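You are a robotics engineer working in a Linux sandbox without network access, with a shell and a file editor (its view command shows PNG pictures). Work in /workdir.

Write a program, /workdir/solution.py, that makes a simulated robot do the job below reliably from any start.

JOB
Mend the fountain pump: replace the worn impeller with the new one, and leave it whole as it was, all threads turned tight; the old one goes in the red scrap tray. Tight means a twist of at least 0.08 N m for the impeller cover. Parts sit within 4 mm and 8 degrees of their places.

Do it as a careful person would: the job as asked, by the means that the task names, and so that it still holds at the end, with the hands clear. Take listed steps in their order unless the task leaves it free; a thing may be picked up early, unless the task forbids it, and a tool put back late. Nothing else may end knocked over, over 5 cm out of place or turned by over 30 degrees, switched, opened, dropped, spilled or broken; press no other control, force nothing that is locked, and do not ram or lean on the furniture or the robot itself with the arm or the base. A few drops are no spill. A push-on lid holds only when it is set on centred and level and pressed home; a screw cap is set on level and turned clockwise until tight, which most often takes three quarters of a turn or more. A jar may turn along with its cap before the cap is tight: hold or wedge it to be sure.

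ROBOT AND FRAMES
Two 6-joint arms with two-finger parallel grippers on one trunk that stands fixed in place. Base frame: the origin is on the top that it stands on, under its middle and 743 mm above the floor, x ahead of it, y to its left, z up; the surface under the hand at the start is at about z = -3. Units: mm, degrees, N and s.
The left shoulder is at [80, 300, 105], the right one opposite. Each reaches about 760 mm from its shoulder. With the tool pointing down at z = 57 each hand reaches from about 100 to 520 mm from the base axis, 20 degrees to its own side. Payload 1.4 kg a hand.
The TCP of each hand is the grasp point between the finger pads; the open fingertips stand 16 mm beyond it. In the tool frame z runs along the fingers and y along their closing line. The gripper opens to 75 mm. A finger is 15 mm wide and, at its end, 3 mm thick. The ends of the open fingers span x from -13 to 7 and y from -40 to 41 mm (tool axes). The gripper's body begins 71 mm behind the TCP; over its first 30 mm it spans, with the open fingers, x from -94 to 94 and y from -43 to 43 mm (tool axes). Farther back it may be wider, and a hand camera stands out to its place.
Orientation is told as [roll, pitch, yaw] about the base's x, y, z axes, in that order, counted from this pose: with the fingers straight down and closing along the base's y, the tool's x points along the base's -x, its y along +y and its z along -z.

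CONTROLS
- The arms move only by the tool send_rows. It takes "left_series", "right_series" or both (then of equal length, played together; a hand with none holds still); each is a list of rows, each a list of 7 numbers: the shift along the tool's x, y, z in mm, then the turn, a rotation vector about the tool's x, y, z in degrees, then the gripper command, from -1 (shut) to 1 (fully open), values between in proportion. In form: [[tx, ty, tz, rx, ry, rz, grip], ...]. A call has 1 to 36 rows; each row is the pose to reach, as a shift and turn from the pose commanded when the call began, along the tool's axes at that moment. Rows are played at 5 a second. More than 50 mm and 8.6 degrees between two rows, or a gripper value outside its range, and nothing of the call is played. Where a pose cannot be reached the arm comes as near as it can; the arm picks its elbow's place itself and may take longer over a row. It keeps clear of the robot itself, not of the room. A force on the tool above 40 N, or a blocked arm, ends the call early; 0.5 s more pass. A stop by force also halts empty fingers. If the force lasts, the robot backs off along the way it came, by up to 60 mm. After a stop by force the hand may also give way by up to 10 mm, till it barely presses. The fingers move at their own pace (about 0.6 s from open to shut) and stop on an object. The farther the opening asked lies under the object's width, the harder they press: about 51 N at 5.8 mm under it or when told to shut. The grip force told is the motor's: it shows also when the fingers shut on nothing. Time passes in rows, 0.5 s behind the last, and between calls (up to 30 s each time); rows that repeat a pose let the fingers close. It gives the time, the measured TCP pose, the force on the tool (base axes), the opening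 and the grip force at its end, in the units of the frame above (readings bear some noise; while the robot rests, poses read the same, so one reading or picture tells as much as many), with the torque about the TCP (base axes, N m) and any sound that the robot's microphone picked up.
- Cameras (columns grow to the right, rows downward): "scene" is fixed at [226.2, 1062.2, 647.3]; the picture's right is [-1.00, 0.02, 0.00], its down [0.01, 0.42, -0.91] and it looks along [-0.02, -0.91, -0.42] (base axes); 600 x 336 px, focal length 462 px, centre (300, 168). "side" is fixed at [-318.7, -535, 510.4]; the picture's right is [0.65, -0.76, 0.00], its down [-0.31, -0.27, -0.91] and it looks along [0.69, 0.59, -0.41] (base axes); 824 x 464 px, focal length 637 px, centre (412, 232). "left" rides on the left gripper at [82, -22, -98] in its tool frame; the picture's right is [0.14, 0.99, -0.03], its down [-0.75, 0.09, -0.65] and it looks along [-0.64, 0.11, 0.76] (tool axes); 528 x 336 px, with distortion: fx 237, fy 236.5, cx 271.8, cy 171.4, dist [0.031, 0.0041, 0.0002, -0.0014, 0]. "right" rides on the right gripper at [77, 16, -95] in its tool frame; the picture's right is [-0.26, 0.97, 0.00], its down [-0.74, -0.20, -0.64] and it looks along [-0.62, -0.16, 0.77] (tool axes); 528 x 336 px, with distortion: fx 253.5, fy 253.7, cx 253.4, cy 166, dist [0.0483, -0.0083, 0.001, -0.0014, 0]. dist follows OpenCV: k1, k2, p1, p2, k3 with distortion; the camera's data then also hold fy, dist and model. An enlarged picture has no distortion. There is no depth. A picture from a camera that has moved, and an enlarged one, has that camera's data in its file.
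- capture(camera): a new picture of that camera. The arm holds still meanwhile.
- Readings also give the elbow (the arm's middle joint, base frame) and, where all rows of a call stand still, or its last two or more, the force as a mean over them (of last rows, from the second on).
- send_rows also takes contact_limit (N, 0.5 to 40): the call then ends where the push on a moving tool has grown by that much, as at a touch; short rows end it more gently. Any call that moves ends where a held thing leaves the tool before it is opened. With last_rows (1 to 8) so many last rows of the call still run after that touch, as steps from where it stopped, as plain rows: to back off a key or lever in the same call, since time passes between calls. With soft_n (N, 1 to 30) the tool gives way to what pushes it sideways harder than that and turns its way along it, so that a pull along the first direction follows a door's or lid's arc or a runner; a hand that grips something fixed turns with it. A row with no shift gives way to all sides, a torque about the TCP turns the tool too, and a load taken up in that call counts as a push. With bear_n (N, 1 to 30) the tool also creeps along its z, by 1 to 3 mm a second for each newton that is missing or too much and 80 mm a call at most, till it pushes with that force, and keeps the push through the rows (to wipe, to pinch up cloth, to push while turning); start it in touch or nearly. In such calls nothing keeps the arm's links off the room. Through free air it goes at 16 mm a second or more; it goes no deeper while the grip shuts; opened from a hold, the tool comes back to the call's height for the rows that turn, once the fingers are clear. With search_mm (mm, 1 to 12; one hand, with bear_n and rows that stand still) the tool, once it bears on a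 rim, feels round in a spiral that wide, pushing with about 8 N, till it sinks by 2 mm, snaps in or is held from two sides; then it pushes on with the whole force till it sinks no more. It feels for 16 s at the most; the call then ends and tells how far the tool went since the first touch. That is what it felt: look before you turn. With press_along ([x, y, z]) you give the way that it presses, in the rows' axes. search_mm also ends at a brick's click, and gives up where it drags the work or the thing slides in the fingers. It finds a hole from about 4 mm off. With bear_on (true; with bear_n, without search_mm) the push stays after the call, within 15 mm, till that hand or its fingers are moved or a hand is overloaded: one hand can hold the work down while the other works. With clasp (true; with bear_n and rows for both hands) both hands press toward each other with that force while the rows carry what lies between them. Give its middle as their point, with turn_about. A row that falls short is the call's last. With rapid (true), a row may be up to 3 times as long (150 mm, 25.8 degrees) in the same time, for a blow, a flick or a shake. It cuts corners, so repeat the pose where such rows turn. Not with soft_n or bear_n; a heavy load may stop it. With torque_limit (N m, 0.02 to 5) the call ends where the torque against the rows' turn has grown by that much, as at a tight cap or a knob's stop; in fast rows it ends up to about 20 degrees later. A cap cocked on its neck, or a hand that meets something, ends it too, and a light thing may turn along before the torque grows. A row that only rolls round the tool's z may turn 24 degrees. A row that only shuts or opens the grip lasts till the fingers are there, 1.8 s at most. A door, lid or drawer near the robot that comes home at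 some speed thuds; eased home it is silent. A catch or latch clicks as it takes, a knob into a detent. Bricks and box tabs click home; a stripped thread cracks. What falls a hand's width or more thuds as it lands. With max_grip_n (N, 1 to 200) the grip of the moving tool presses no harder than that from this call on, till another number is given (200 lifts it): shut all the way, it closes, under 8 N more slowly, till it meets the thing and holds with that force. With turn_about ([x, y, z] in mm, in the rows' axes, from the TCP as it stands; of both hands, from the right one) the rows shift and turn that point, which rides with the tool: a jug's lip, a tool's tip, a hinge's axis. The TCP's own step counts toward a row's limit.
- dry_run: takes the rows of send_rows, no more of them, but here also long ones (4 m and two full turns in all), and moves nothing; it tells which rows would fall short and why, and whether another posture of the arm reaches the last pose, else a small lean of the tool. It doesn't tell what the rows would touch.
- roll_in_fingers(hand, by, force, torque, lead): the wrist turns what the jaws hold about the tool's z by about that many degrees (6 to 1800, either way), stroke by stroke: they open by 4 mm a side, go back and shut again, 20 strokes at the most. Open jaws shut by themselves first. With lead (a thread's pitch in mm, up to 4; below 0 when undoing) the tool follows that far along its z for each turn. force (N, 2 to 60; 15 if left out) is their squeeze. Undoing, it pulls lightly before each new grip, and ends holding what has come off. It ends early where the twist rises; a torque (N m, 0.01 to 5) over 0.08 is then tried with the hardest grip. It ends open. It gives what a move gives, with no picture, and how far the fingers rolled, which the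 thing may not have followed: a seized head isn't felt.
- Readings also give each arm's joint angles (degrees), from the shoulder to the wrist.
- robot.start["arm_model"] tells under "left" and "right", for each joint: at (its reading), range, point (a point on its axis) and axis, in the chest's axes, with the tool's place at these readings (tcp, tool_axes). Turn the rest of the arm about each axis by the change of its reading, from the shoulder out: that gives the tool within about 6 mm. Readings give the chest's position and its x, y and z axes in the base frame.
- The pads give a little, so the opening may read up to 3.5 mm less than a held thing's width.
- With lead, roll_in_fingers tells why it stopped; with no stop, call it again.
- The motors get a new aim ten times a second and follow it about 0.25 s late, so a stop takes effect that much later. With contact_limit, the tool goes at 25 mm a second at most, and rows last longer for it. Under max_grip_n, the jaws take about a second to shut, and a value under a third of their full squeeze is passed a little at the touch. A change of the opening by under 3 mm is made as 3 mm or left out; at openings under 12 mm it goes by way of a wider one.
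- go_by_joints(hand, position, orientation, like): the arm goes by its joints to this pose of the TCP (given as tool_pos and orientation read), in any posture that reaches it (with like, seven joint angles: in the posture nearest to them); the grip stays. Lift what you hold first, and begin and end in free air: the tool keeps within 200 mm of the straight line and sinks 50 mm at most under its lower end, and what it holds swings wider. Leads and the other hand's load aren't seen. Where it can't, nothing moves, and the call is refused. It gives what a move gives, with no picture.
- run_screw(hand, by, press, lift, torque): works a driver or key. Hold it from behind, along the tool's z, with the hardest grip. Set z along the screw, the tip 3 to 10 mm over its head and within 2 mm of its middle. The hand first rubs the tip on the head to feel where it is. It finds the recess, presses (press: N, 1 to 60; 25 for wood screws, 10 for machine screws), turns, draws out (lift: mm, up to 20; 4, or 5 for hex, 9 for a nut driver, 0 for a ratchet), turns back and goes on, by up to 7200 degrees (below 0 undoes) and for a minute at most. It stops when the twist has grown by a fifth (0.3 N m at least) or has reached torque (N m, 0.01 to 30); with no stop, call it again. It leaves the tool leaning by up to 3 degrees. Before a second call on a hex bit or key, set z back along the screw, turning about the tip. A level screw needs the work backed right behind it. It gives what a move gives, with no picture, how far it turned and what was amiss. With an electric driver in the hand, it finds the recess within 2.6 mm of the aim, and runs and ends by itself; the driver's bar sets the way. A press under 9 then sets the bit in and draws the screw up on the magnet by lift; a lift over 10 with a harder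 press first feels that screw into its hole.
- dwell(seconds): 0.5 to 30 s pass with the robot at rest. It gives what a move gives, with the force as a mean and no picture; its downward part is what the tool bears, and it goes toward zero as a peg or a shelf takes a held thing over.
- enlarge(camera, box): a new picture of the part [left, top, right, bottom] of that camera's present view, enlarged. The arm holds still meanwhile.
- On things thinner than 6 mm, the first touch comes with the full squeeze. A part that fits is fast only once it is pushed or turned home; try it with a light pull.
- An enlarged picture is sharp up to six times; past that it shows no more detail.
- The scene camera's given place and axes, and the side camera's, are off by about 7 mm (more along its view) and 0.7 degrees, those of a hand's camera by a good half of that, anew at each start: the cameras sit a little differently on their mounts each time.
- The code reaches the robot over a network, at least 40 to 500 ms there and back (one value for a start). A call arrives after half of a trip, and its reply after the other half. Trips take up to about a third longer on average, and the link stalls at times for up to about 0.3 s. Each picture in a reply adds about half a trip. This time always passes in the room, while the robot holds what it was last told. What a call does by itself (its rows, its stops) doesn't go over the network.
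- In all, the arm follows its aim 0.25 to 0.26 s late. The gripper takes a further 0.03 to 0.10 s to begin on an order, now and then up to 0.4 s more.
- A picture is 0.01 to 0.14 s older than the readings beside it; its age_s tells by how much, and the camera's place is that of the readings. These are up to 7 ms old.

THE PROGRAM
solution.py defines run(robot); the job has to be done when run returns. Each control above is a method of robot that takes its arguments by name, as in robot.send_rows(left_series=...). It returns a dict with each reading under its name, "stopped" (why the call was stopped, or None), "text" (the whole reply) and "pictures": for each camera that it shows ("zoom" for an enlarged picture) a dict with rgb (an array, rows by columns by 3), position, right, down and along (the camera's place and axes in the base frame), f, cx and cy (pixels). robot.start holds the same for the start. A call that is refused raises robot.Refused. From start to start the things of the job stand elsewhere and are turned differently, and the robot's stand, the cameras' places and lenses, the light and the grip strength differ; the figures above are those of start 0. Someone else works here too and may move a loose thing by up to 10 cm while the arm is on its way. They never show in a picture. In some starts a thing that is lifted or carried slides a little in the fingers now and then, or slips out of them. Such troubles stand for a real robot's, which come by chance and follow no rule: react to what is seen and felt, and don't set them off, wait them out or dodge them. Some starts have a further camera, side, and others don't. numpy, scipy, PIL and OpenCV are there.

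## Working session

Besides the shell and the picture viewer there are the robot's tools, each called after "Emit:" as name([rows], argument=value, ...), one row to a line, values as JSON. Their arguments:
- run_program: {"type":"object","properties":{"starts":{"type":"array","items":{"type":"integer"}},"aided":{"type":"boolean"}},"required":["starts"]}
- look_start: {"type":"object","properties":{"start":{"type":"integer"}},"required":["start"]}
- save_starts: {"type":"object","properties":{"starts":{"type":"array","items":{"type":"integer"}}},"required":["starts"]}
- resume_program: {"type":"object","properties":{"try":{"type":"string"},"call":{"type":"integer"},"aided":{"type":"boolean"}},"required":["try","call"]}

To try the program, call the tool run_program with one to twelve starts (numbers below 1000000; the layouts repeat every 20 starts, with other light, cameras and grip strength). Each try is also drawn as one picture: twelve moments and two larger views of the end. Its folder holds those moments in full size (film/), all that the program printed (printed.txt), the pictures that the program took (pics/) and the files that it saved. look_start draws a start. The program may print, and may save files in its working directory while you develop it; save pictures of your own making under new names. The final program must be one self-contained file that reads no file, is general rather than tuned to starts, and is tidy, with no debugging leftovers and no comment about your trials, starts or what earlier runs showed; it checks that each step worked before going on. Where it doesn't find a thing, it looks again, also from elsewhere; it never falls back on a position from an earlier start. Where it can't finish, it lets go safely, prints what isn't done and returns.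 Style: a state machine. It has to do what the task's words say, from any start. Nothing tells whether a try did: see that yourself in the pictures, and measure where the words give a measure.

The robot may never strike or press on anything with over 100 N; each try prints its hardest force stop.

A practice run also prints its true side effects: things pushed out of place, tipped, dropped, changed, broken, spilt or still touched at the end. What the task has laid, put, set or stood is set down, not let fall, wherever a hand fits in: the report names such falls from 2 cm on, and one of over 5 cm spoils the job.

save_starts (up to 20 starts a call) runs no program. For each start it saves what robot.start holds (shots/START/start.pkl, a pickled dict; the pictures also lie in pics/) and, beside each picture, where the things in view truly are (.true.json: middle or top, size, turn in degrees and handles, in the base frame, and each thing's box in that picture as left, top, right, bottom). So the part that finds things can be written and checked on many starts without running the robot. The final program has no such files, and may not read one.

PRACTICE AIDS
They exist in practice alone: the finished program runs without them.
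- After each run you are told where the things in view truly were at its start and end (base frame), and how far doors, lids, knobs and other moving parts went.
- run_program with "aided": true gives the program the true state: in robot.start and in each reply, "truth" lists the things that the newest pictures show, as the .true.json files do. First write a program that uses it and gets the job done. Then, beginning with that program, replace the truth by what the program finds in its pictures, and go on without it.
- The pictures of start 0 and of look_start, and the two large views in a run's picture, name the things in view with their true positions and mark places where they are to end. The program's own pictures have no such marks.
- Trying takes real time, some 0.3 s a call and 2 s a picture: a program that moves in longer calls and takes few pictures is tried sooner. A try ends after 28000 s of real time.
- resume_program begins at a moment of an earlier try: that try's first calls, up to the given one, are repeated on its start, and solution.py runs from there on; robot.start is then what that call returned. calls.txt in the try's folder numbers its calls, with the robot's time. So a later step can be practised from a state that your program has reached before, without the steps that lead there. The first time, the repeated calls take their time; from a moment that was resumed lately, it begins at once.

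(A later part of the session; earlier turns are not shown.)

```bash
cd /workdir && ls && wc -l src/*.py solution.py && diff -r /tmp/src_043 src | head -300
```

```text
dev
pics
runs
shots
solution.py
src
start0
   117 src/a_head.py
    64 src/b_shape.py
   148 src/c_parts.py
   258 src/d_view.py
   237 src/e_arm.py
    64 src/f_eye.py
   120 src/g_bench.py
   574 src/h_hand.py
   356 src/i_job.py
  1891 solution.py
  3829 total
diff -r /tmp/src_043/e_arm.py src/e_arm.py
28a29,30
>     # The corners of the motor that stands out ahead of the wrist, from that joint's pivot.
>     WRIST = box_corners((0, 55), (-30, 30), (-30, 30))
47a50,52
>     def wrist(self, q):
>         return self.links(q)[3].at(self.pivots[4] + self.WRIST)
> 
92,93c97,98
<     def __init__(self, link, side):
<         self.link, self.side = link, side
---
>     def __init__(self, link, side, bench):
>         self.link, self.side, self.bench = link, side, bench
130a136,139
>     def clearance(self, q, body=np.empty((0, 3))):
>         """The least gap between the things and the wrist, or some points in the tool's frame."""
>         return self.bench.clearance(np.vstack([self.chain.wrist(q) + self.shift, self.forward(q).at(body)]))
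> 
131a141
>         """Joint angles for a pose, with a margin from their limits, the arm itself and the things, or None."""
133,134d142
<         if q is None or q[2] < 25 or self.chain.room(q - self.offsets) < 3 * margin:
<             return None
136c144,146
<         return q if ((q > low + margin) & (q < high - margin)).all() else None
---
>         if q is None or q[2] < 25 or ((q < low + margin) | (q > high - margin)).any():
>             return None
>         return q if self.chain.room(q - self.offsets) > 3 * margin and self.clearance(q) > 6 * (margin - 2) else None
diff -r /tmp/src_043/h_hand.py src/h_hand.py
11c11
<         self.arm = Arm(link, side)
---
>         self.arm = Arm(link, side, bench)
58c58
<         gaps = [self.bench.clearance(end.at(body)) for end in ends]
---
>         gaps = [arm.clearance(q, body) for q in (arm.joints, last)]
65,67c65,67
<             spare = min(self.bench.clearance(pose.at(body))
<                         - min(22, *(gap + 0.2 * norm(pose.p - end.p) for gap, end in zip(gaps, ends)))
<                         for pose in map(arm.forward, path))
---
>             needs = [min(22, *(gap + 0.2 * norm(pose.p - end.p) for gap, end in zip(gaps, ends)))
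>                      for pose in map(arm.forward, path)]
>             spare = min(arm.clearance(q, body) - need for q, need in zip(path, needs))
430a431,442
>     def landings(self, point, R=None):
>         """The hand's poses that rest the held part on a point: turned by R, or else upright, or else anyhow."""
>         if R is not None:
>             return [self.resting(point, R)]
>         stances = [self.arm.stance(point, lean, yaw) for yaw in YAWS[::3] for lean in (20, 35, 45, 5, -10)]
>         return [self.carrying(point, yaw) for yaw in YAWS] + [self.resting(point, stance.R) for stance in stances]
> 
>     def best_landing(self, point, R=None):
>         """The number of the first of these that the hand has room for, or None."""
>         ends = zip(self.landings(point - 8 * UP, R), self.landings(point + 50 * UP, R))
>         return next((number for number, poses in enumerate(ends) if all(map(self.is_free, poses))), None)
> 
432,441c444,446
<         """Rest the held part on a level surface, upright unless the hand's turn R is given, and let go of it."""
<         def poses(height):
<             if R is not None:
<                 return [self.resting(point + height * UP, R)]
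<             return [*(self.carrying(point + height * UP, yaw) for yaw in YAWS),
<                     self.resting(point + height * UP, self.arm.stance(point, 20).R)]
< 
<         free = [self.is_free(low) and self.is_free(high) for low, high in zip(poses(-8), poses(50))]
<         choice = np.argmax(free)
<         self.travel(poses(30)[choice])
---
>         """Rest the held part on a level surface and let go of it."""
>         choice = self.best_landing(point, R) or 0
>         self.travel(self.landings(point + 30 * UP, R)[choice])
443,444c448,449
<         self.arm.line(poses(8)[choice], step=8)
<         self.lower(poses(-25)[choice], 2)
---
>         self.arm.line(self.landings(point + 8 * UP, R)[choice], step=8)
>         self.lower(self.landings(point - 25 * UP, R)[choice], 2)
469a475,476
>         spots = self.spots(self.part, *others)
>         standing = [spot for spot in spots if self.best_landing(spot) in range(len(YAWS))]
471c478
<         for spot in self.spots(self.part, *others):
---
>         for spot in standing or sorted(spots, key=lambda spot: self.best_landing(spot) is None):
diff -r /tmp/src_043/i_job.py src/i_job.py
138c138
<             return height, [tray, tray + 45 * UP]
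---
>             return height, [tray, tray + 60 * UP]
306,313c306,315
<         seat = self.bench.seat(self.part)
<         fit = self.hand.measure(self.part, Pose(seat.p, self.bench.places[self.part].R), 5, 2, 3)
<         dev_log("  seated", self.part.name, fit.quality, fit.pose.p - seat.p, fit.pose.tilt)  #DEV
<         if fit.quality < FOUND or fit.pose.p[2] > seat.p[2] + 2.2 or fit.pose.tilt > 4:
<             raise Setback(f"the {self.part.name} is not down on its seat")
<         self.bench.stack.append(self.part)
<         self.bench.note(self.part, fit.pose)
<         return self.advance
---
>         seat = Pose(self.bench.seat(self.part).p, self.bench.places[self.part].R)
>         for _ in range(2):
>             fit = self.hand.measure(self.part, seat, 5, 2, 3)
>             dev_log("  seated", self.part.name, fit.quality, fit.pose.p - seat.p, fit.pose.tilt)  #DEV
>             if fit.quality > FOUND and fit.pose.p[2] < seat.p[2] + 2.2 and fit.pose.tilt < 4:
>                 self.bench.stack.append(self.part)
>                 self.bench.note(self.part, fit.pose)
>                 return self.advance
>             self.hand.face(self.part)
>         raise Setback(f"the {self.part.name} is not down on its seat")
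```

```bash
cd /workdir; ls runs | tail -30; cat dev/resumes.py; cat dev/build.py; cat dev/mocks.sh
```

```text
041_start101
041_start102
041_start104
041_start106
041_start107
041_start108
041_start110
041_start113
041_start116
041_start117
041_start119
042_start101
042_start119
043_start121
043_start123
043_start124
043_start125
043_start126
043_start129
043_start131
043_start132
043_start134
043_start135
043_start138
043_start139
044_start123
044_start129
044_start132
044_start139
045_start139
"""resumes.py nsteps statefiles...: one solution.py that resumes at whichever state matches the time; stops after nsteps steps"""
import sys,os,subprocess
D={}
for f in sys.argv[2:]:
    d=eval(open(f).read().replace('np.True_','True').replace('np.False_','False')); r=os.path.dirname(f)
    t=next(float(l.split()[1]) for l in open(r+'/calls.txt') if l.split()[0]==str(d['calls'])); D[t]=d; print(os.path.basename(r),d['calls'],t)
open('/tmp/res.py','w').write(f'''
DEV_D={D!r}
def run(robot):
    job=dev_restore(robot,DEV_D[min(DEV_D,key=lambda t:abs(t-robot.start['t']))]); job.steps=job.steps[:{sys.argv[1]}]; job.run()
''')
subprocess.run(['python3','/workdir/dev/build.py','dev','/tmp/res.py'])
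"""build.py dev [extra files] | final"""
import sys,glob
src=''.join(open(f).read() for f in sorted(glob.glob('/workdir/src/*.py')))
if sys.argv[1]=='final':
    out=''.join(l for l in src.splitlines(True) if '#DEV' not in l).rstrip('\n')+'\n'
else:
    out=src+open('/workdir/dev/devlog.py').read()+'DEV.on=True\n'+''.join(open(f).read() for f in sys.argv[2:])
open('/workdir/solution.py','w').write(out); compile(out,'solution.py','exec')
export OMP_NUM_THREADS=1 OPENBLAS_NUM_THREADS=1; m=$(( ($1+$2)/2 ))
python3 /workdir/dev/mock.py $1 $m $3 > /tmp/0 2>&1 & python3 /workdir/dev/mock.py $m $2 $3 > /tmp/1 2>&1; wait; cat /tmp/0 /tmp/1
```

```bash
cd /workdir && cp solution.py /tmp/sol_keep.py; cmp solution.py /tmp/final_043.py; timeout 550 sh dev/mocks.sh 20 40 "move drop" | tail -40 | cut -c1-220
```

```text
20 ok 553 2278 27s -3 put_aside leaf 55 put_aside y 545  spin 0 0 0 72 [' cage [223. 361.  29.] 90 60'] 1 
21 ok 473 2150 23s 15 grip leaf 15 grip y 443  spin -0 0 0 -0 [] 0 
22 ok 499 2087 23s 13 survey leaf 53 tighten y 419  spin -0 -0 0 0 [] 0 
23 ok 514 2262 27s 0 lift leaf 32 put_aside y 431  spin 0 0 80 -0 [] 0 put_on: the left hand cannot reach [290.  31. 132.]
24 ok 505 2127 24s 15 survey leaf 69 lift y 464  spin 0 -0 0 0 [] 0 
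25 ok 498 2096 25s 15 survey leaf 91 grip y 407  spin -0 -0 -0 0 [] 0 
26 ok 541 2418 30s 12 lift leaf 19 put_on y 491  spin -0 0 74 -20 ['cover [ 365. -244.    0.] 0 0', ' bush [241.  40.   0.] 0 0'] 0 
27 ok 454 1931 25s 16 survey leaf 119 grip y 467  spin -0 0 0 -0 [] 0 
28 ok 628 2883 37s 4 pick_up_fallen leaf 70 put_on y 502  spin -0 -114 0 3 ['eller [ 348. -177.    0.] 0 0', ' bush [172. -64.   8.] 90 -19'] 1 
29 ok 565 2378 37s 15 grip leaf 52 pick_up_fallen y 623  spin 0 115 0 -0 ['eller [203. 198.   0.] 0 0', ' bush [223. 449.   8.] 90 132'] 1 
30 ok 514 2223 26s 1 grip leaf 45 grip y 522  spin -0 -0 0 -0 [] 0 
31 ok 618 2606 32s 3 put_aside leaf 97 grip y 543  spin 0 -0 100 114 ['cover [269. 324.  24.] 90 -68', ' cage [141.   2.  29.] 90 76'] 2 
32 ok 542 2326 37s 6 pick_up_fallen leaf 72 grip y 574  spin 0 -16 0 -0 [' bush [320. 212.   8.] 90 9'] 2 
33 ok 502 2171 25s 13 survey leaf 52 grip y 532  spin -13 -0 0 -37 [] 0 
34 ok 589 2612 34s 7 pick_up_fallen leaf 84 pick_up_fallen y 553  spin 0 -0 0 0 ['eller [ 236. -230.   50.] 180 99', 'eller [134. 146.  50.] 180 49'] 3 
35 ok 620 2709 35s 0 pick_up_fallen leaf 141 put_aside y 499  spin -0 0 32 0 ['eller [206. -39.  11.] 81 -64'] 2 
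36 ok 586 2543 32s 7 pick_up_fallen leaf 52 put_aside y 489  spin 0 -0 -35 93 ['eller [ 243. -220.   11.] 81 28', ' cage [206.  67.   0.] 0 0'] 1 
37 ok 579 2513 33s 9 put_aside leaf 32 grip y 445  spin 0 0 -0 0 [] 0 put_on: the left hand cannot reach [247.  79. 169.]
38 ok 552 2370 36s 2 put_aside leaf 124 grip y 534  spin -0 0 -0 -0 ['cover [164.  -8.  24.] 90 -140'] 1 
39 ok 519 2338 28s 12 grip leaf 17 put_aside y 460  spin -0 -0 0 -0 [] 0 
```

```bash
cd /workdir && cat src/i_job.py
```

```text
# --------------------------------------------------------------------- job

TAKE_OFF, SCRAP, FIT = "take off", "scrap", "fit"
STEPS = [(TAKE_OFF, CAGE), (TAKE_OFF, COVER), (TAKE_OFF, BUSH), (SCRAP, WORN),
         (FIT, NEW), (FIT, BUSH), (FIT, COVER), (FIT, CAGE)]
PATIENCE = 12   # setbacks that one step may have
REACH = 520     # no hand works farther than this from the foot of its arm
STROKE = 100    # the hand turns the cover between this yaw and its opposite
TIGHT = 0.27    # N m by which the cover's twist has to grow beyond its drag

# Where a hand looks from, round by round: bearing, reach, height and lean.
LOOKOUTS = ([(35, 200, 195, 15)],
            [(0, 150, 135, 3), (65, 150, 135, 3)],
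            [(0, 240, 195, 15), (25, 320, 180, 15), (45, 360, 175, 15), (65, 320, 180, 15)],
            [(25, 140, 120, -5), (85, 180, 160, 8), (-25, 140, 120, -5), (-50, 180, 160, 8)])


class Job:
    """The state machine. Each state is a method that returns the next one, or raises Setback."""

    def __init__(self, robot):
        self.link, self.bench = Link(robot), Bench()
        self.hands = [Hand(self.link, side, self.bench) for side in ("left", "right")]
        self.hand = self.hands[0]
        self.steps = list(STEPS)
        self.surveyed = False
        self.setbacks = 0
        self.plan = None
        self.takers = []    # the hands that have to reach the part where it is set down

    def run(self):
        state = self.survey
        state = getattr(self, getattr(DEV, "first", "survey"))  #DEV
        while state:
            dev_state(self, state.__name__)  #DEV
            try:
                state = state()
            except Exception as trouble:
                print(f"{state.__name__}: {trouble}")
                dev_trouble(trouble)  #DEV
                self.setbacks += 1
                state = self.recover if self.setbacks <= PATIENCE else self.finish

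    @property
    def action(self):
        return self.steps[0][0]

    @property
    def part(self):
        return self.steps[0][1]

    # -- finding things

    def use(self, hand):
        """Move the other hand out of this one's way, and farther while a step keeps failing."""
        for other in self.hands:
            if other is not hand:
                other.rest(-30 if self.setbacks > 2 else -5)
        return hand

    def nearest(self, *points):
        return sorted(self.hands, key=lambda hand: max(hand.distance(point) for point in points))

    def look_on_shaft(self, part):
        """The fit of a part that is somewhere along the shaft, or None."""
        seat = self.bench.seat(part)
        hand = self.use(self.nearest(seat.p)[0])
        hand.face(part, Pose(self.bench.mouth(part)))
        fits = [hand.measure(part, seat.raised(height), 3, 2, 3)
                for height in np.arange(0, part.mouth - part.seat + 3, 6)]
        fit = max(fits, key=lambda fit: fit.quality)
        return fit if fit.quality > FOUND + 0.1 and self.bench.on_shaft(fit.pose) else None

    def look_round(self, part, fallen):
        """The fit of a part, looked for with each hand and from several places, or None."""
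        known = self.bench.places.get(part)
        hands = self.nearest(known.p if known else self.hand.arm.foot)
        for lookouts, hand in product(LOOKOUTS, sorted(hands, key=lambda hand: not hand.calibrated)):
            for pose in filter(None, (hand.lookout(*lookout) for lookout in lookouts)):
                self.use(hand).travel(pose)
                fit = hand.spot(part, fallen)
                if fit:
                    return fit
        return None

    def search(self, part):
        loose = self.bench.is_loose(part)
        fit = self.look_on_shaft(part) if loose and self.surveyed and part is self.part else None
        fit = fit or self.look_round(part, fallen=loose and (self.surveyed or self.setbacks > 0))
        if not fit and part is COVER and loose:
            self.check_foam()
        if not fit:
            self.setbacks, self.bench.failures = self.setbacks + 2, []
            raise Setback(f"the {part.name} is nowhere to be seen")
        self.bench.note(part, fit.pose)
        if part in self.bench.stack and self.surveyed:
            self.find_nozzle()

    def check_foam(self):
        """If the foam ring lies about by itself, the cover goes on without it, and the ring after that."""
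        self.bench.take(COVER)
        self.bench.failures = []
        self.search(FOAM)
        self.bench.spins[BARE_COVER] = self.bench.spins[COVER]
        self.steps = [(action, BARE_COVER if part is COVER else part) for action, part in self.steps]
        self.steps.insert(-1, (FIT, FOAM))
        self.setbacks = 0
        raise Setback(f"the {FOAM.name} has come off the {COVER.name}")

    def find_nozzle(self):
        """See which way the pump's body lies from its shaft."""
        place = self.bench.places[MOTOR]
        hand = self.use(self.nearest(place.p)[0])
        hand.face(MOTOR)
        place.R = hand.measure(MOTOR, place, 1, rise=0.5).pose.levelled.R

    def find(self, part):
        """Look closely at a part with the working hand, twice if need be, and search for it if it is not there."""
        for _ in range(3):
            self.use(self.hand).face(part)
            fit = self.hand.sight(part, 16)
            if not fit:
                self.hand.face(part, distances=(225, 180, 320, 250, 200, 160))
                fit = self.hand.sight(part, 16)
            if fit:
                return self.hand.right_way_round(part, fit) if abs(fit.pose.tilt - 90) < 30 else fit
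            self.search(part)
        raise Setback(f"the {part.name} cannot be made out")

    def way(self):
        """How far the part has to be lifted, and the points that it has to be taken to after that."""
        place, mouth = self.bench.places[self.part], self.bench.mouth(self.part)
        height = mouth[2] + 14 - place.p[2] if self.bench.on_shaft(place) else 30
        tray = self.bench.places[TRAY].p
        if self.action == TAKE_OFF or self.takers:
            return height, []
        if self.action == SCRAP:
            return height, [tray, tray + 60 * UP]
        return height, [mouth + 22 * UP, self.bench.seat(self.part).p]

    def vane_pairs(self, fit):
        """The headings of the opposite vanes to take an impeller by. Of the worn one, only whole ones will do."""
        whole = fit.shown[-24:].reshape(2, 3, 4).mean(2).min(0)
        pairs = heading(fit.pose.R[:, 0]) + 60 * np.argsort(-whole)
        dev_log("  vanes", self.part.name, np.sort(whole)[::-1], (pairs - heading(self.bench.places[MOTOR].R[:, 0])) % 180)  #DEV
        if self.hand.fumbles:
            return pairs[[(self.hand.fumbles - 1) % 3]]
        return pairs if self.part is NEW else pairs[:2]

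    def plan_for(self, fit):
        """How the working hand can take the part, as it has just seen it, or None."""
        hand, part = self.hand, self.part
        if fit.pose.upright:
            return hand.plan_grip(part, *self.way(), self.vane_pairs(fit) if part.shape.period else None)
        tray = self.bench.places[TRAY].at(TRAY_FLOOR * UP)
        if part is WORN and not self.takers:
            return hand.plan_turn(part, [tray], [fit.pose.tilt])
        standing = [tilt for tilt in (0, 10, 18, 27) if tilt < 20 or not part.shape.period]
        standing += [180 - tilt for tilt in standing if part.reversible]
        lying = [part.lying + more for more in (0, 15, 30)]
        return hand.plan_turn(part, hand.spots(part, *self.takers), standing + lying)

    # -- states

    def survey(self):
        """Find the pump, calibrate both hands on it, then find the other things."""
        for hand in self.hands:
            if not self.bench.places:
                hand.arm.line(Pose(hand.arm.foot + [200, 0, 145], hand.arm.pose.R), step=25)
            hand.rest()
        self.search(CAGE)
        for hand in self.hands:
            if not hand.calibrated:
                self.use(hand).calibrate()
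            if not hand.calibrated and self.setbacks < 2:
                raise Setback(f"the {hand.arm.side} hand's views of the pump do not agree")
        drift = np.mean([hand.arm.shift for hand in self.hands], axis=0) * [1, 1, 0]
        for hand in self.hands:
            hand.arm.shift -= drift
        self.bench.note(CAGE, self.bench.places[CAGE].shifted(-drift))
        self.find_nozzle()
        with suppress(Setback):
            self.search(LEAFLET)
        self.search(NEW)
        self.search(TRAY)
        self.surveyed, self.setbacks = True, 0
        return self.locate

    def locate(self):
        """Find the part of the present step, and choose the hand and the grip for it.

        Where no hand can take it all the way, one passes it to the other by way of the table.
        """
        if self.part not in self.bench.places:
            self.search(self.part)
        for self.takers in ([], self.hands):
            points = self.bench.places[self.part].p, *self.way()[1]
            for self.hand in self.nearest(*points):
                has_room = points[1:] or len(self.hand.spots(self.part)) > 1
                if has_room and max(map(self.hand.distance, points)) < REACH:
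                    fit = self.find(self.part)
                    self.plan = self.plan_for(fit)
                    if self.plan:
                        return self.grip if fit.pose.upright else self.pick_up_fallen
        return self.shove_free

    def shove_free(self):
        """Push a loose part out of a place where no grip fits."""
        for self.hand in self.nearest(self.bench.places[self.part].p):
            if self.bench.is_loose(self.part) and self.hand.distance(self.bench.places[self.part].p) < REACH:
                self.find(self.part)
                plan = self.hand.plan_shove(self.part)
                if plan:
                    self.hand.shove(self.part, *plan)
                    return self.retry
        raise Setback(f"neither hand can get at the {self.part.name}")

    def pick_up_fallen(self):
        """Stand a fallen part up, or lay it so that it can be stood up next. The worn impeller goes in the tray."""
        pose, spot, R = self.plan
        self.hand.seize(self.part, pose)
        self.hand.lift(30)
        if self.bench.in_tray(spot):
            self.hand.set_down(self.find(TRAY).pose.at(TRAY_FLOOR * UP), R)
            return self.check_scrapped
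        self.hand.set_down(spot, R)
        self.bench.take(self.part)
        fit = self.hand.spot(self.part, fallen=True)
        if fit:
            self.bench.note(self.part, fit.pose)
        return self.retry

    def grip(self):
        self.hand.seize(self.part, self.plan)
        return self.unscrew if self.part in COVERS and self.bench.on_shaft(self.hand.held) else self.lift

    def unscrew(self):
        """Turn the cover back, pulling lightly, until it comes up."""
        hand = self.hand
        for _ in range(8):
            if hand.comes_up(10):
                hand.twist(-hand.yaw, force=0)
                self.bench.places[self.part] = hand.held
                return self.lift
            hand.regrip(-STROKE)
            for by in (4, 6, 10, *[20] * 6):
                if hand.twist(by, force=-2) > 0.55:
                    break
        raise Setback(f"the {COVER.name} does not come off")

    def lift(self):
        self.hand.lift(self.way()[0])
        if self.action == TAKE_OFF or self.takers:
            return self.put_aside
        return self.scrap if self.action == SCRAP else self.put_on

    def put_aside(self):
        self.use(self.hand).park(*self.takers)
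        if not self.hand.sight(self.part, 8):
            raise Setback(f"the {self.part.name} does not stand where it was set down")
        return self.advance if self.action == TAKE_OFF else self.retry

    def scrap(self):
        self.hand.set_down(self.find(TRAY).pose.at(TRAY_FLOOR * UP))
        return self.check_scrapped

    def check_scrapped(self):
        self.find(TRAY)
        if not self.bench.in_tray(WORN.footing((self.hand.sight(WORN, 12) or self.find(WORN)).pose)):
            raise Setback(f"the {WORN.name} is not in the tray")
        return self.advance

    def put_on(self):
        """Bring the held part over the shaft and start it on, feeling round if it catches."""
        self.find(self.bench.stack[-1])
        self.hand.travel(self.hand.fitting(self.bench.mouth(self.part) + 20 * UP))
        outward = 1.4 * unit((self.hand.held.p - self.hand.arm.foot) * [1, 1, 0])
        for miss in (0 * outward, *(turn(UP * angle) @ outward for angle in (0, 180, 90, 270))):
            if self.hand.thread(miss):
                return self.press_home
        raise Setback(f"the {self.part.name} does not go onto the pump")

    def press_home(self):
        snapped = self.hand.press_home()
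        if self.part is CAGE and not snapped:
            if self.hand.comes_up(7):
                raise Setback(f"the {CAGE.name} does not hold")
            self.hand.press_home()
        return self.tighten if self.part in COVERS else self.check_seated

    def tighten(self):
        """Turn the cover clockwise, in shorter steps as it stiffens, until it is tight."""
        hand, felt = self.hand, [0.08] * 3
        for _ in range(4):
            while hand.yaw > -STROKE and hand.lean < 24:
                drag = np.percentile(felt, 40)
                felt.append(hand.twist(-2.5 if max(felt[-2:]) > drag + 0.06 else -6, force=4))
                if felt[-1] > drag + TIGHT:
                    dev_log("  tight", drag, np.array(felt[-12:]))  #DEV
                    return self.check_seated
            hand.regrip(STROKE)
        raise Setback(f"the {COVER.name} does not get tight")

    def check_seated(self):
        self.hand.release()
        seat = Pose(self.bench.seat(self.part).p, self.bench.places[self.part].R)
        for _ in range(2):
            fit = self.hand.measure(self.part, seat, 5, 2, 3)
            dev_log("  seated", self.part.name, fit.quality, fit.pose.p - seat.p, fit.pose.tilt)  #DEV
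            if fit.quality > FOUND and fit.pose.p[2] < seat.p[2] + 2.2 and fit.pose.tilt < 4:
                self.bench.stack.append(self.part)
                self.bench.note(self.part, fit.pose)
                return self.advance
            self.hand.face(self.part)
        raise Setback(f"the {self.part.name} is not down on its seat")

    def advance(self):
        self.steps.pop(0)
        self.setbacks, self.bench.failures = 0, []
        return self.locate if self.steps else self.finish

    def retry(self):
        self.setbacks += 1
        return self.locate if self.setbacks <= PATIENCE else self.finish

    def recover(self):
        """Get clear after a setback. A part that is still held is set down, to be gripped afresh."""
        for hand in self.hands:
            hand.withdraw()
        if not self.surveyed:
            return self.survey
        if self.hand.part:
            return self.scrap if self.action == SCRAP and self.setbacks < 4 and not self.takers else self.put_aside
        self.bench.distrust(self.part)
        return self.locate

    def finish(self):
        """Leave the hands empty and clear, and tell what is not done."""
        for hand in self.hands:
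            with suppress(Exception):
                hand.withdraw()
                if hand.part:
                    hand.park()
            with suppress(Exception):
                if hand.part:
                    hand.lower(hand.resting(hand.part.footing(hand.held) * [1, 1, 0], hand.arm.pose.R), 2)
                    hand.release()
                hand.rest()
        undone = ", ".join(f"{action} the {part.name}" for action, part in self.steps)
        print(f"Not done: {undone}." if undone else "The pump is mended.")


def run(robot):
    Job(robot).run()
```

```bash
cd /workdir && ls runs/043_start139/state* runs/045_start139/state* | head -30; python3 dev/resumes.py 1 runs/043_start139/state_235_locate.txt
```

```text
runs/043_start139/state_235_locate.txt
runs/045_start139/state_235_locate.txt
runs/045_start139/state_295_recover.txt
runs/045_start139/state_297_put_aside.txt
runs/045_start139/state_299_recover.txt
runs/045_start139/state_301_put_aside.txt
runs/045_start139/state_303_recover.txt
runs/045_start139/state_305_put_aside.txt
runs/045_start139/state_308_recover.txt
runs/045_start139/state_310_put_aside.txt
runs/045_start139/state_312_recover.txt
runs/045_start139/state_314_put_aside.txt
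runs/045_start139/state_316_recover.txt
runs/045_start139/state_318_put_aside.txt
runs/045_start139/state_320_recover.txt
runs/045_start139/state_322_put_aside.txt
runs/045_start139/state_324_recover.txt
runs/045_start139/state_326_put_aside.txt
runs/045_start139/state_328_recover.txt
runs/045_start139/state_330_put_aside.txt
runs/045_start139/state_332_recover.txt
runs/045_start139/state_334_put_aside.txt
runs/045_start139/state_336_recover.txt
runs/045_start139/state_338_put_aside.txt
runs/045_start139/state_340_recover.txt
runs/045_start139/state_342_put_aside.txt
043_start139 235 509.6
```

Emit:
resume_program(try="043_start139", call=235, aided=true)

```text
start 139: the program ran to its end; ended at 1082 s after 167 calls; force stops 0; side effects: none; picture: runs/046_start139/film.png
truly, at the start (base frame, mm): new impeller middle [220.0, 137.0, 20.0], turned 12.0 degrees; foam ring middle [232.0, -48.0, 109.0], turned -81.0 degrees; impeller cover middle [232.0, -48.0, 90.0], turned -81.0 degrees; strainer cage middle [232.0, -48.0, 96.0], turned -81.0 degrees; red scrap tray top [263.0, -363.0, -1.0], turned -105.0 degrees; scrap tray middle [263.0, -363.0, 9.0], turned -105.0 degrees; pump motor middle [237.0, -83.0, 43.0], turned -81.0 degrees; pump leaflet middle [493.0, 9.0, 127.0], turned -78.0 degrees
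truly, at the end (base frame, mm): new impeller middle [230.0, -48.0, 53.0], turned -79.0 degrees; shaft bushing middle [399.0, -381.0, 1.0], turned -150.0 degrees; foam ring middle [340.0, -202.0, 43.0], turned -113.0 degrees; impeller cover middle [340.0, -201.0, 23.0], turned -113.0 degrees; strainer cage middle [150.0, 47.0, 29.0], turned -66.0 degrees; worn impeller middle [269.0, -348.0, 24.0], turned -104.0 degrees; red scrap tray top [263.0, -363.0, -1.0], turned -105.0 degrees; scrap tray middle [263.0, -363.0, 9.0], turned -105.0 degrees; pump motor middle [236.0, -83.0, 43.0], turned -80.0 degrees; pump leaflet middle [493.0, 9.0, 127.0], turned -78.0 degrees
The pump is mended.
```

View /workdir/runs/046_start139/film.png

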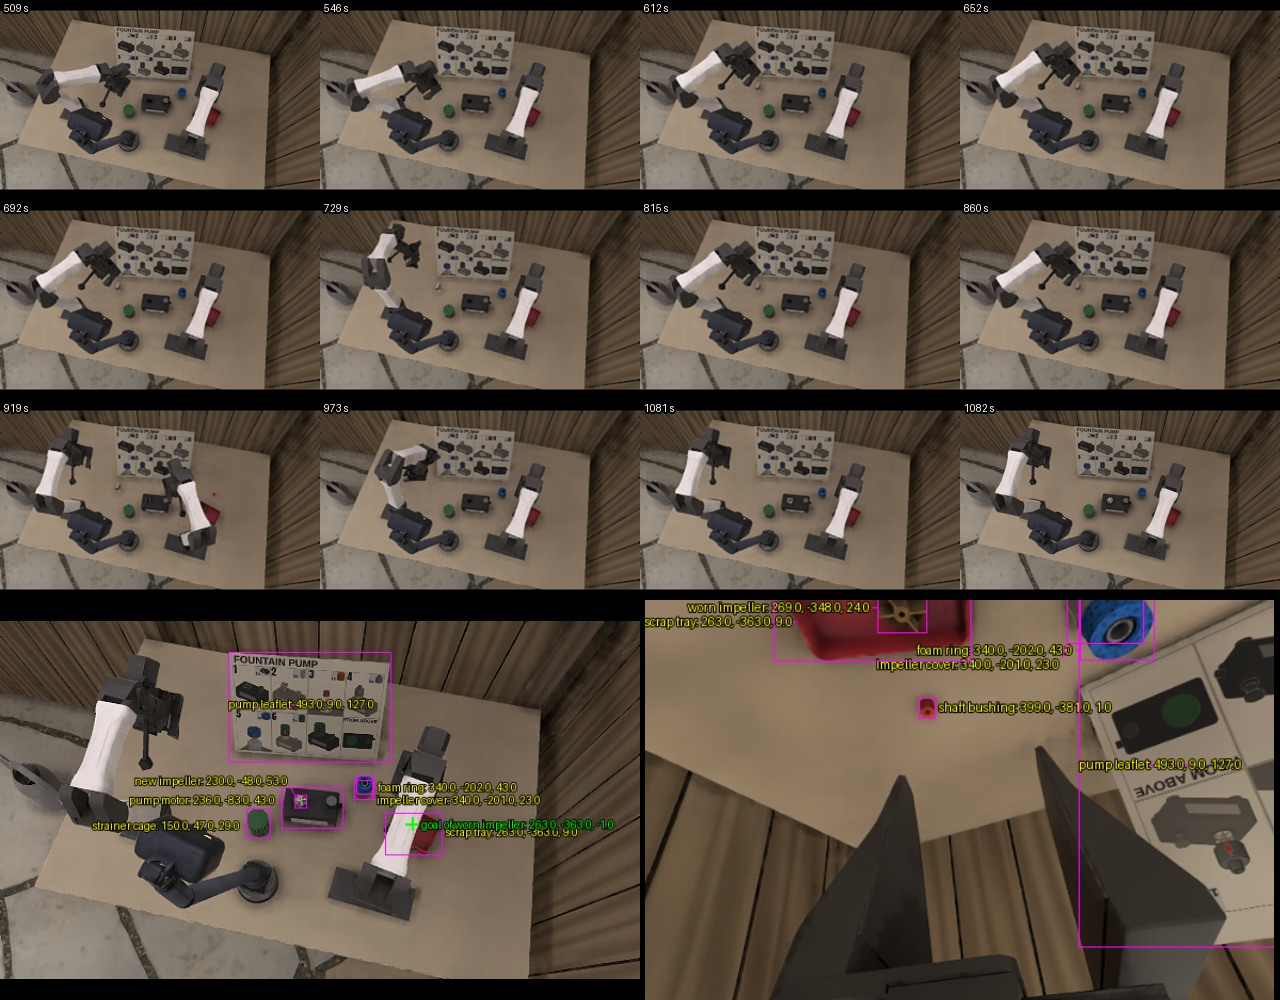

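```bash
cd /workdir && cat runs/046_start139/printed.txt | head; grep -v '^ ' runs/046_start139/log.txt | cut -c1-160 | head -60
```

```text
The pump is mended.
~ 236     missed [-0.04 -0.56  0.4  -0.13  0.43  0.32]
~ 239     missed [-0.22 -0.5   0.39 -0.24  0.05  0.06]
~ 242     missed [ 0.71  0.43 -0.08  0.27  0.32  0.51]
~ 243     missed [ 0.48 -0.31  1.07 -0.62  0.38  0.14]
~ 255     missed [ 0.14 -0.35 -0.22  0.02 -0.18 -0.23]
~ 256     missed [ 0.11  0.76 -0.46  0.27 -0.28 -0.23]
~ 270     missed [ 0.16 -0.2  -0.27  0.07  0.26  0.03]
~ 273     missed [ 0.18 -0.12  0.15 -0.02  0.13  0.29]
~ 276     missed [-0.43 -0.61  0.28 -0.1  -0.43 -0.54]
~ 277     missed [ 0.33 -0.05  0.14 -0.14  0.06  0.1 ]
~ 289     missed [-0.17 -0.13 -0.3   0.19 -0.31 -0.34]
~ 290     missed [-0.24  0.88 -0.34 -0.09 -0.02  0.03]
~ 305     missed [-0.45 -0.47 -0.16  0.16  0.19  0.29]
~ 306     missed [-0.05  0.53  0.1   0.03  0.06 -0.01]
~ 315     missed [-0.11 -0.16 -0.21  0.23 -0.39 -0.29]
~ 316     missed [ 0.05  0.46 -0.44  0.17 -0.58 -0.18]
~ 320     missed [-0.21 -0.17 -0.24  0.13 -0.29 -0.35]
~ 322     missed [-0.26 -0.02  0.15  0.04 -0.26 -0.27]
~ 322    settle [ 0.52 -1.44  1.07]
~ 323     missed [-0.01 -0.06  0.09 -0.21 -0.   -0.11]
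~ 323    settle [-0.32 -0.49  0.74]
~ 324    settle [-1.06 -1.28 -6.08]
~ 325     missed [ 0.02  0.21  0.02 -0.5   0.47  0.03]
~ 325    settle [-1.75  0.21 -0.31]
~ 326     missed [-0.12  0.05 -0.06 -0.36  0.37 -0.03]
~ 326    settle [-1.82 -0.22 -0.18]
~ 327     missed [-0.07 -0.05  0.01  0.04  0.06  0.11]
~ 327    settle [ 0.07 -0.8   0.87]
~ 333     missed [-0.03 -0.15  0.53 -0.61 -0.16 -0.07]
~ 335     missed [ 0.08 -0.    0.44 -0.27 -0.24 -0.07]
~ 336    lower 0 [-0.67 -0.15 24.57] F [-1.4, 0.1, 2.7]
~ 337    lower 0 [-2.    2.56 23.97] F [-0.3, -0.9, 5.7]
~ 338    lower 2 [-2.12  2.28 23.15] F [-1.7, 0.3, 9.7]
~ 341     missed [-0.12 -0.16  0.19 -0.03  0.01 -0.02]
~ 344     missed [ 0.4  -0.52 -0.33  0.19  0.32  0.01]
~ 347     missed [-0.09  0.62 -0.22  0.02 -0.01 -0.32]
~ 349     missed [-0.09  0.34 -0.1   0.14 -0.1   0.06]
~ 349    settle [0.43 0.17 0.64]
~ 350    settle [ 0.98 -0.82 -6.4 ]
~ 351     missed [-0.    0.3   0.03  0.05 -0.01 -0.06]
~ 351    settle [0.91 0.22 1.14]
~ 356     missed [ 0.22 -0.02  0.03  0.07  0.03  0.19]
~ 358     missed [-0.11  0.93 -0.41  0.21  0.41 -0.05]
~ 360     missed [-0.12  0.24  0.38 -0.24  0.15 -0.12]
~ 362    settle [-2.71  0.11  1.04]
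~ 363     missed [ 0.1   0.1  -0.16  0.06  0.37  0.11]
~ 363    settle [-0.79  0.02  0.97]
~ 364     missed [-0.01  0.01 -0.02  0.01  0.18 -0.01]
~ 364    settle [-0.89  0.02  0.98]
~ 365     missed [ 0.   0.  -0.   0.   0.2  0. ]
~ 365    settle [-0.89  0.02  0.97]
~ 366     missed [0.  0.  0.  0.  0.2 0. ]
~ 366    settle [-0.89  0.02  0.97]
~ 367     missed [ 0.06  0.03 -0.08  0.09 -0.12 -0.04]
~ 367    settle [0.59 0.63 0.81]
~ 368     missed [ 0.   -0.14  0.2  -0.16 -0.19 -0.  ]
~ 368    settle [0.53 0.6  0.8 ]
~ 369     missed [ 0.02  0.04 -0.05  0.04  0.    0.02]
~ 369    settle [-0.01  0.29  0.88]
~ 371    settle [-0.7   0.02  0.88]
```

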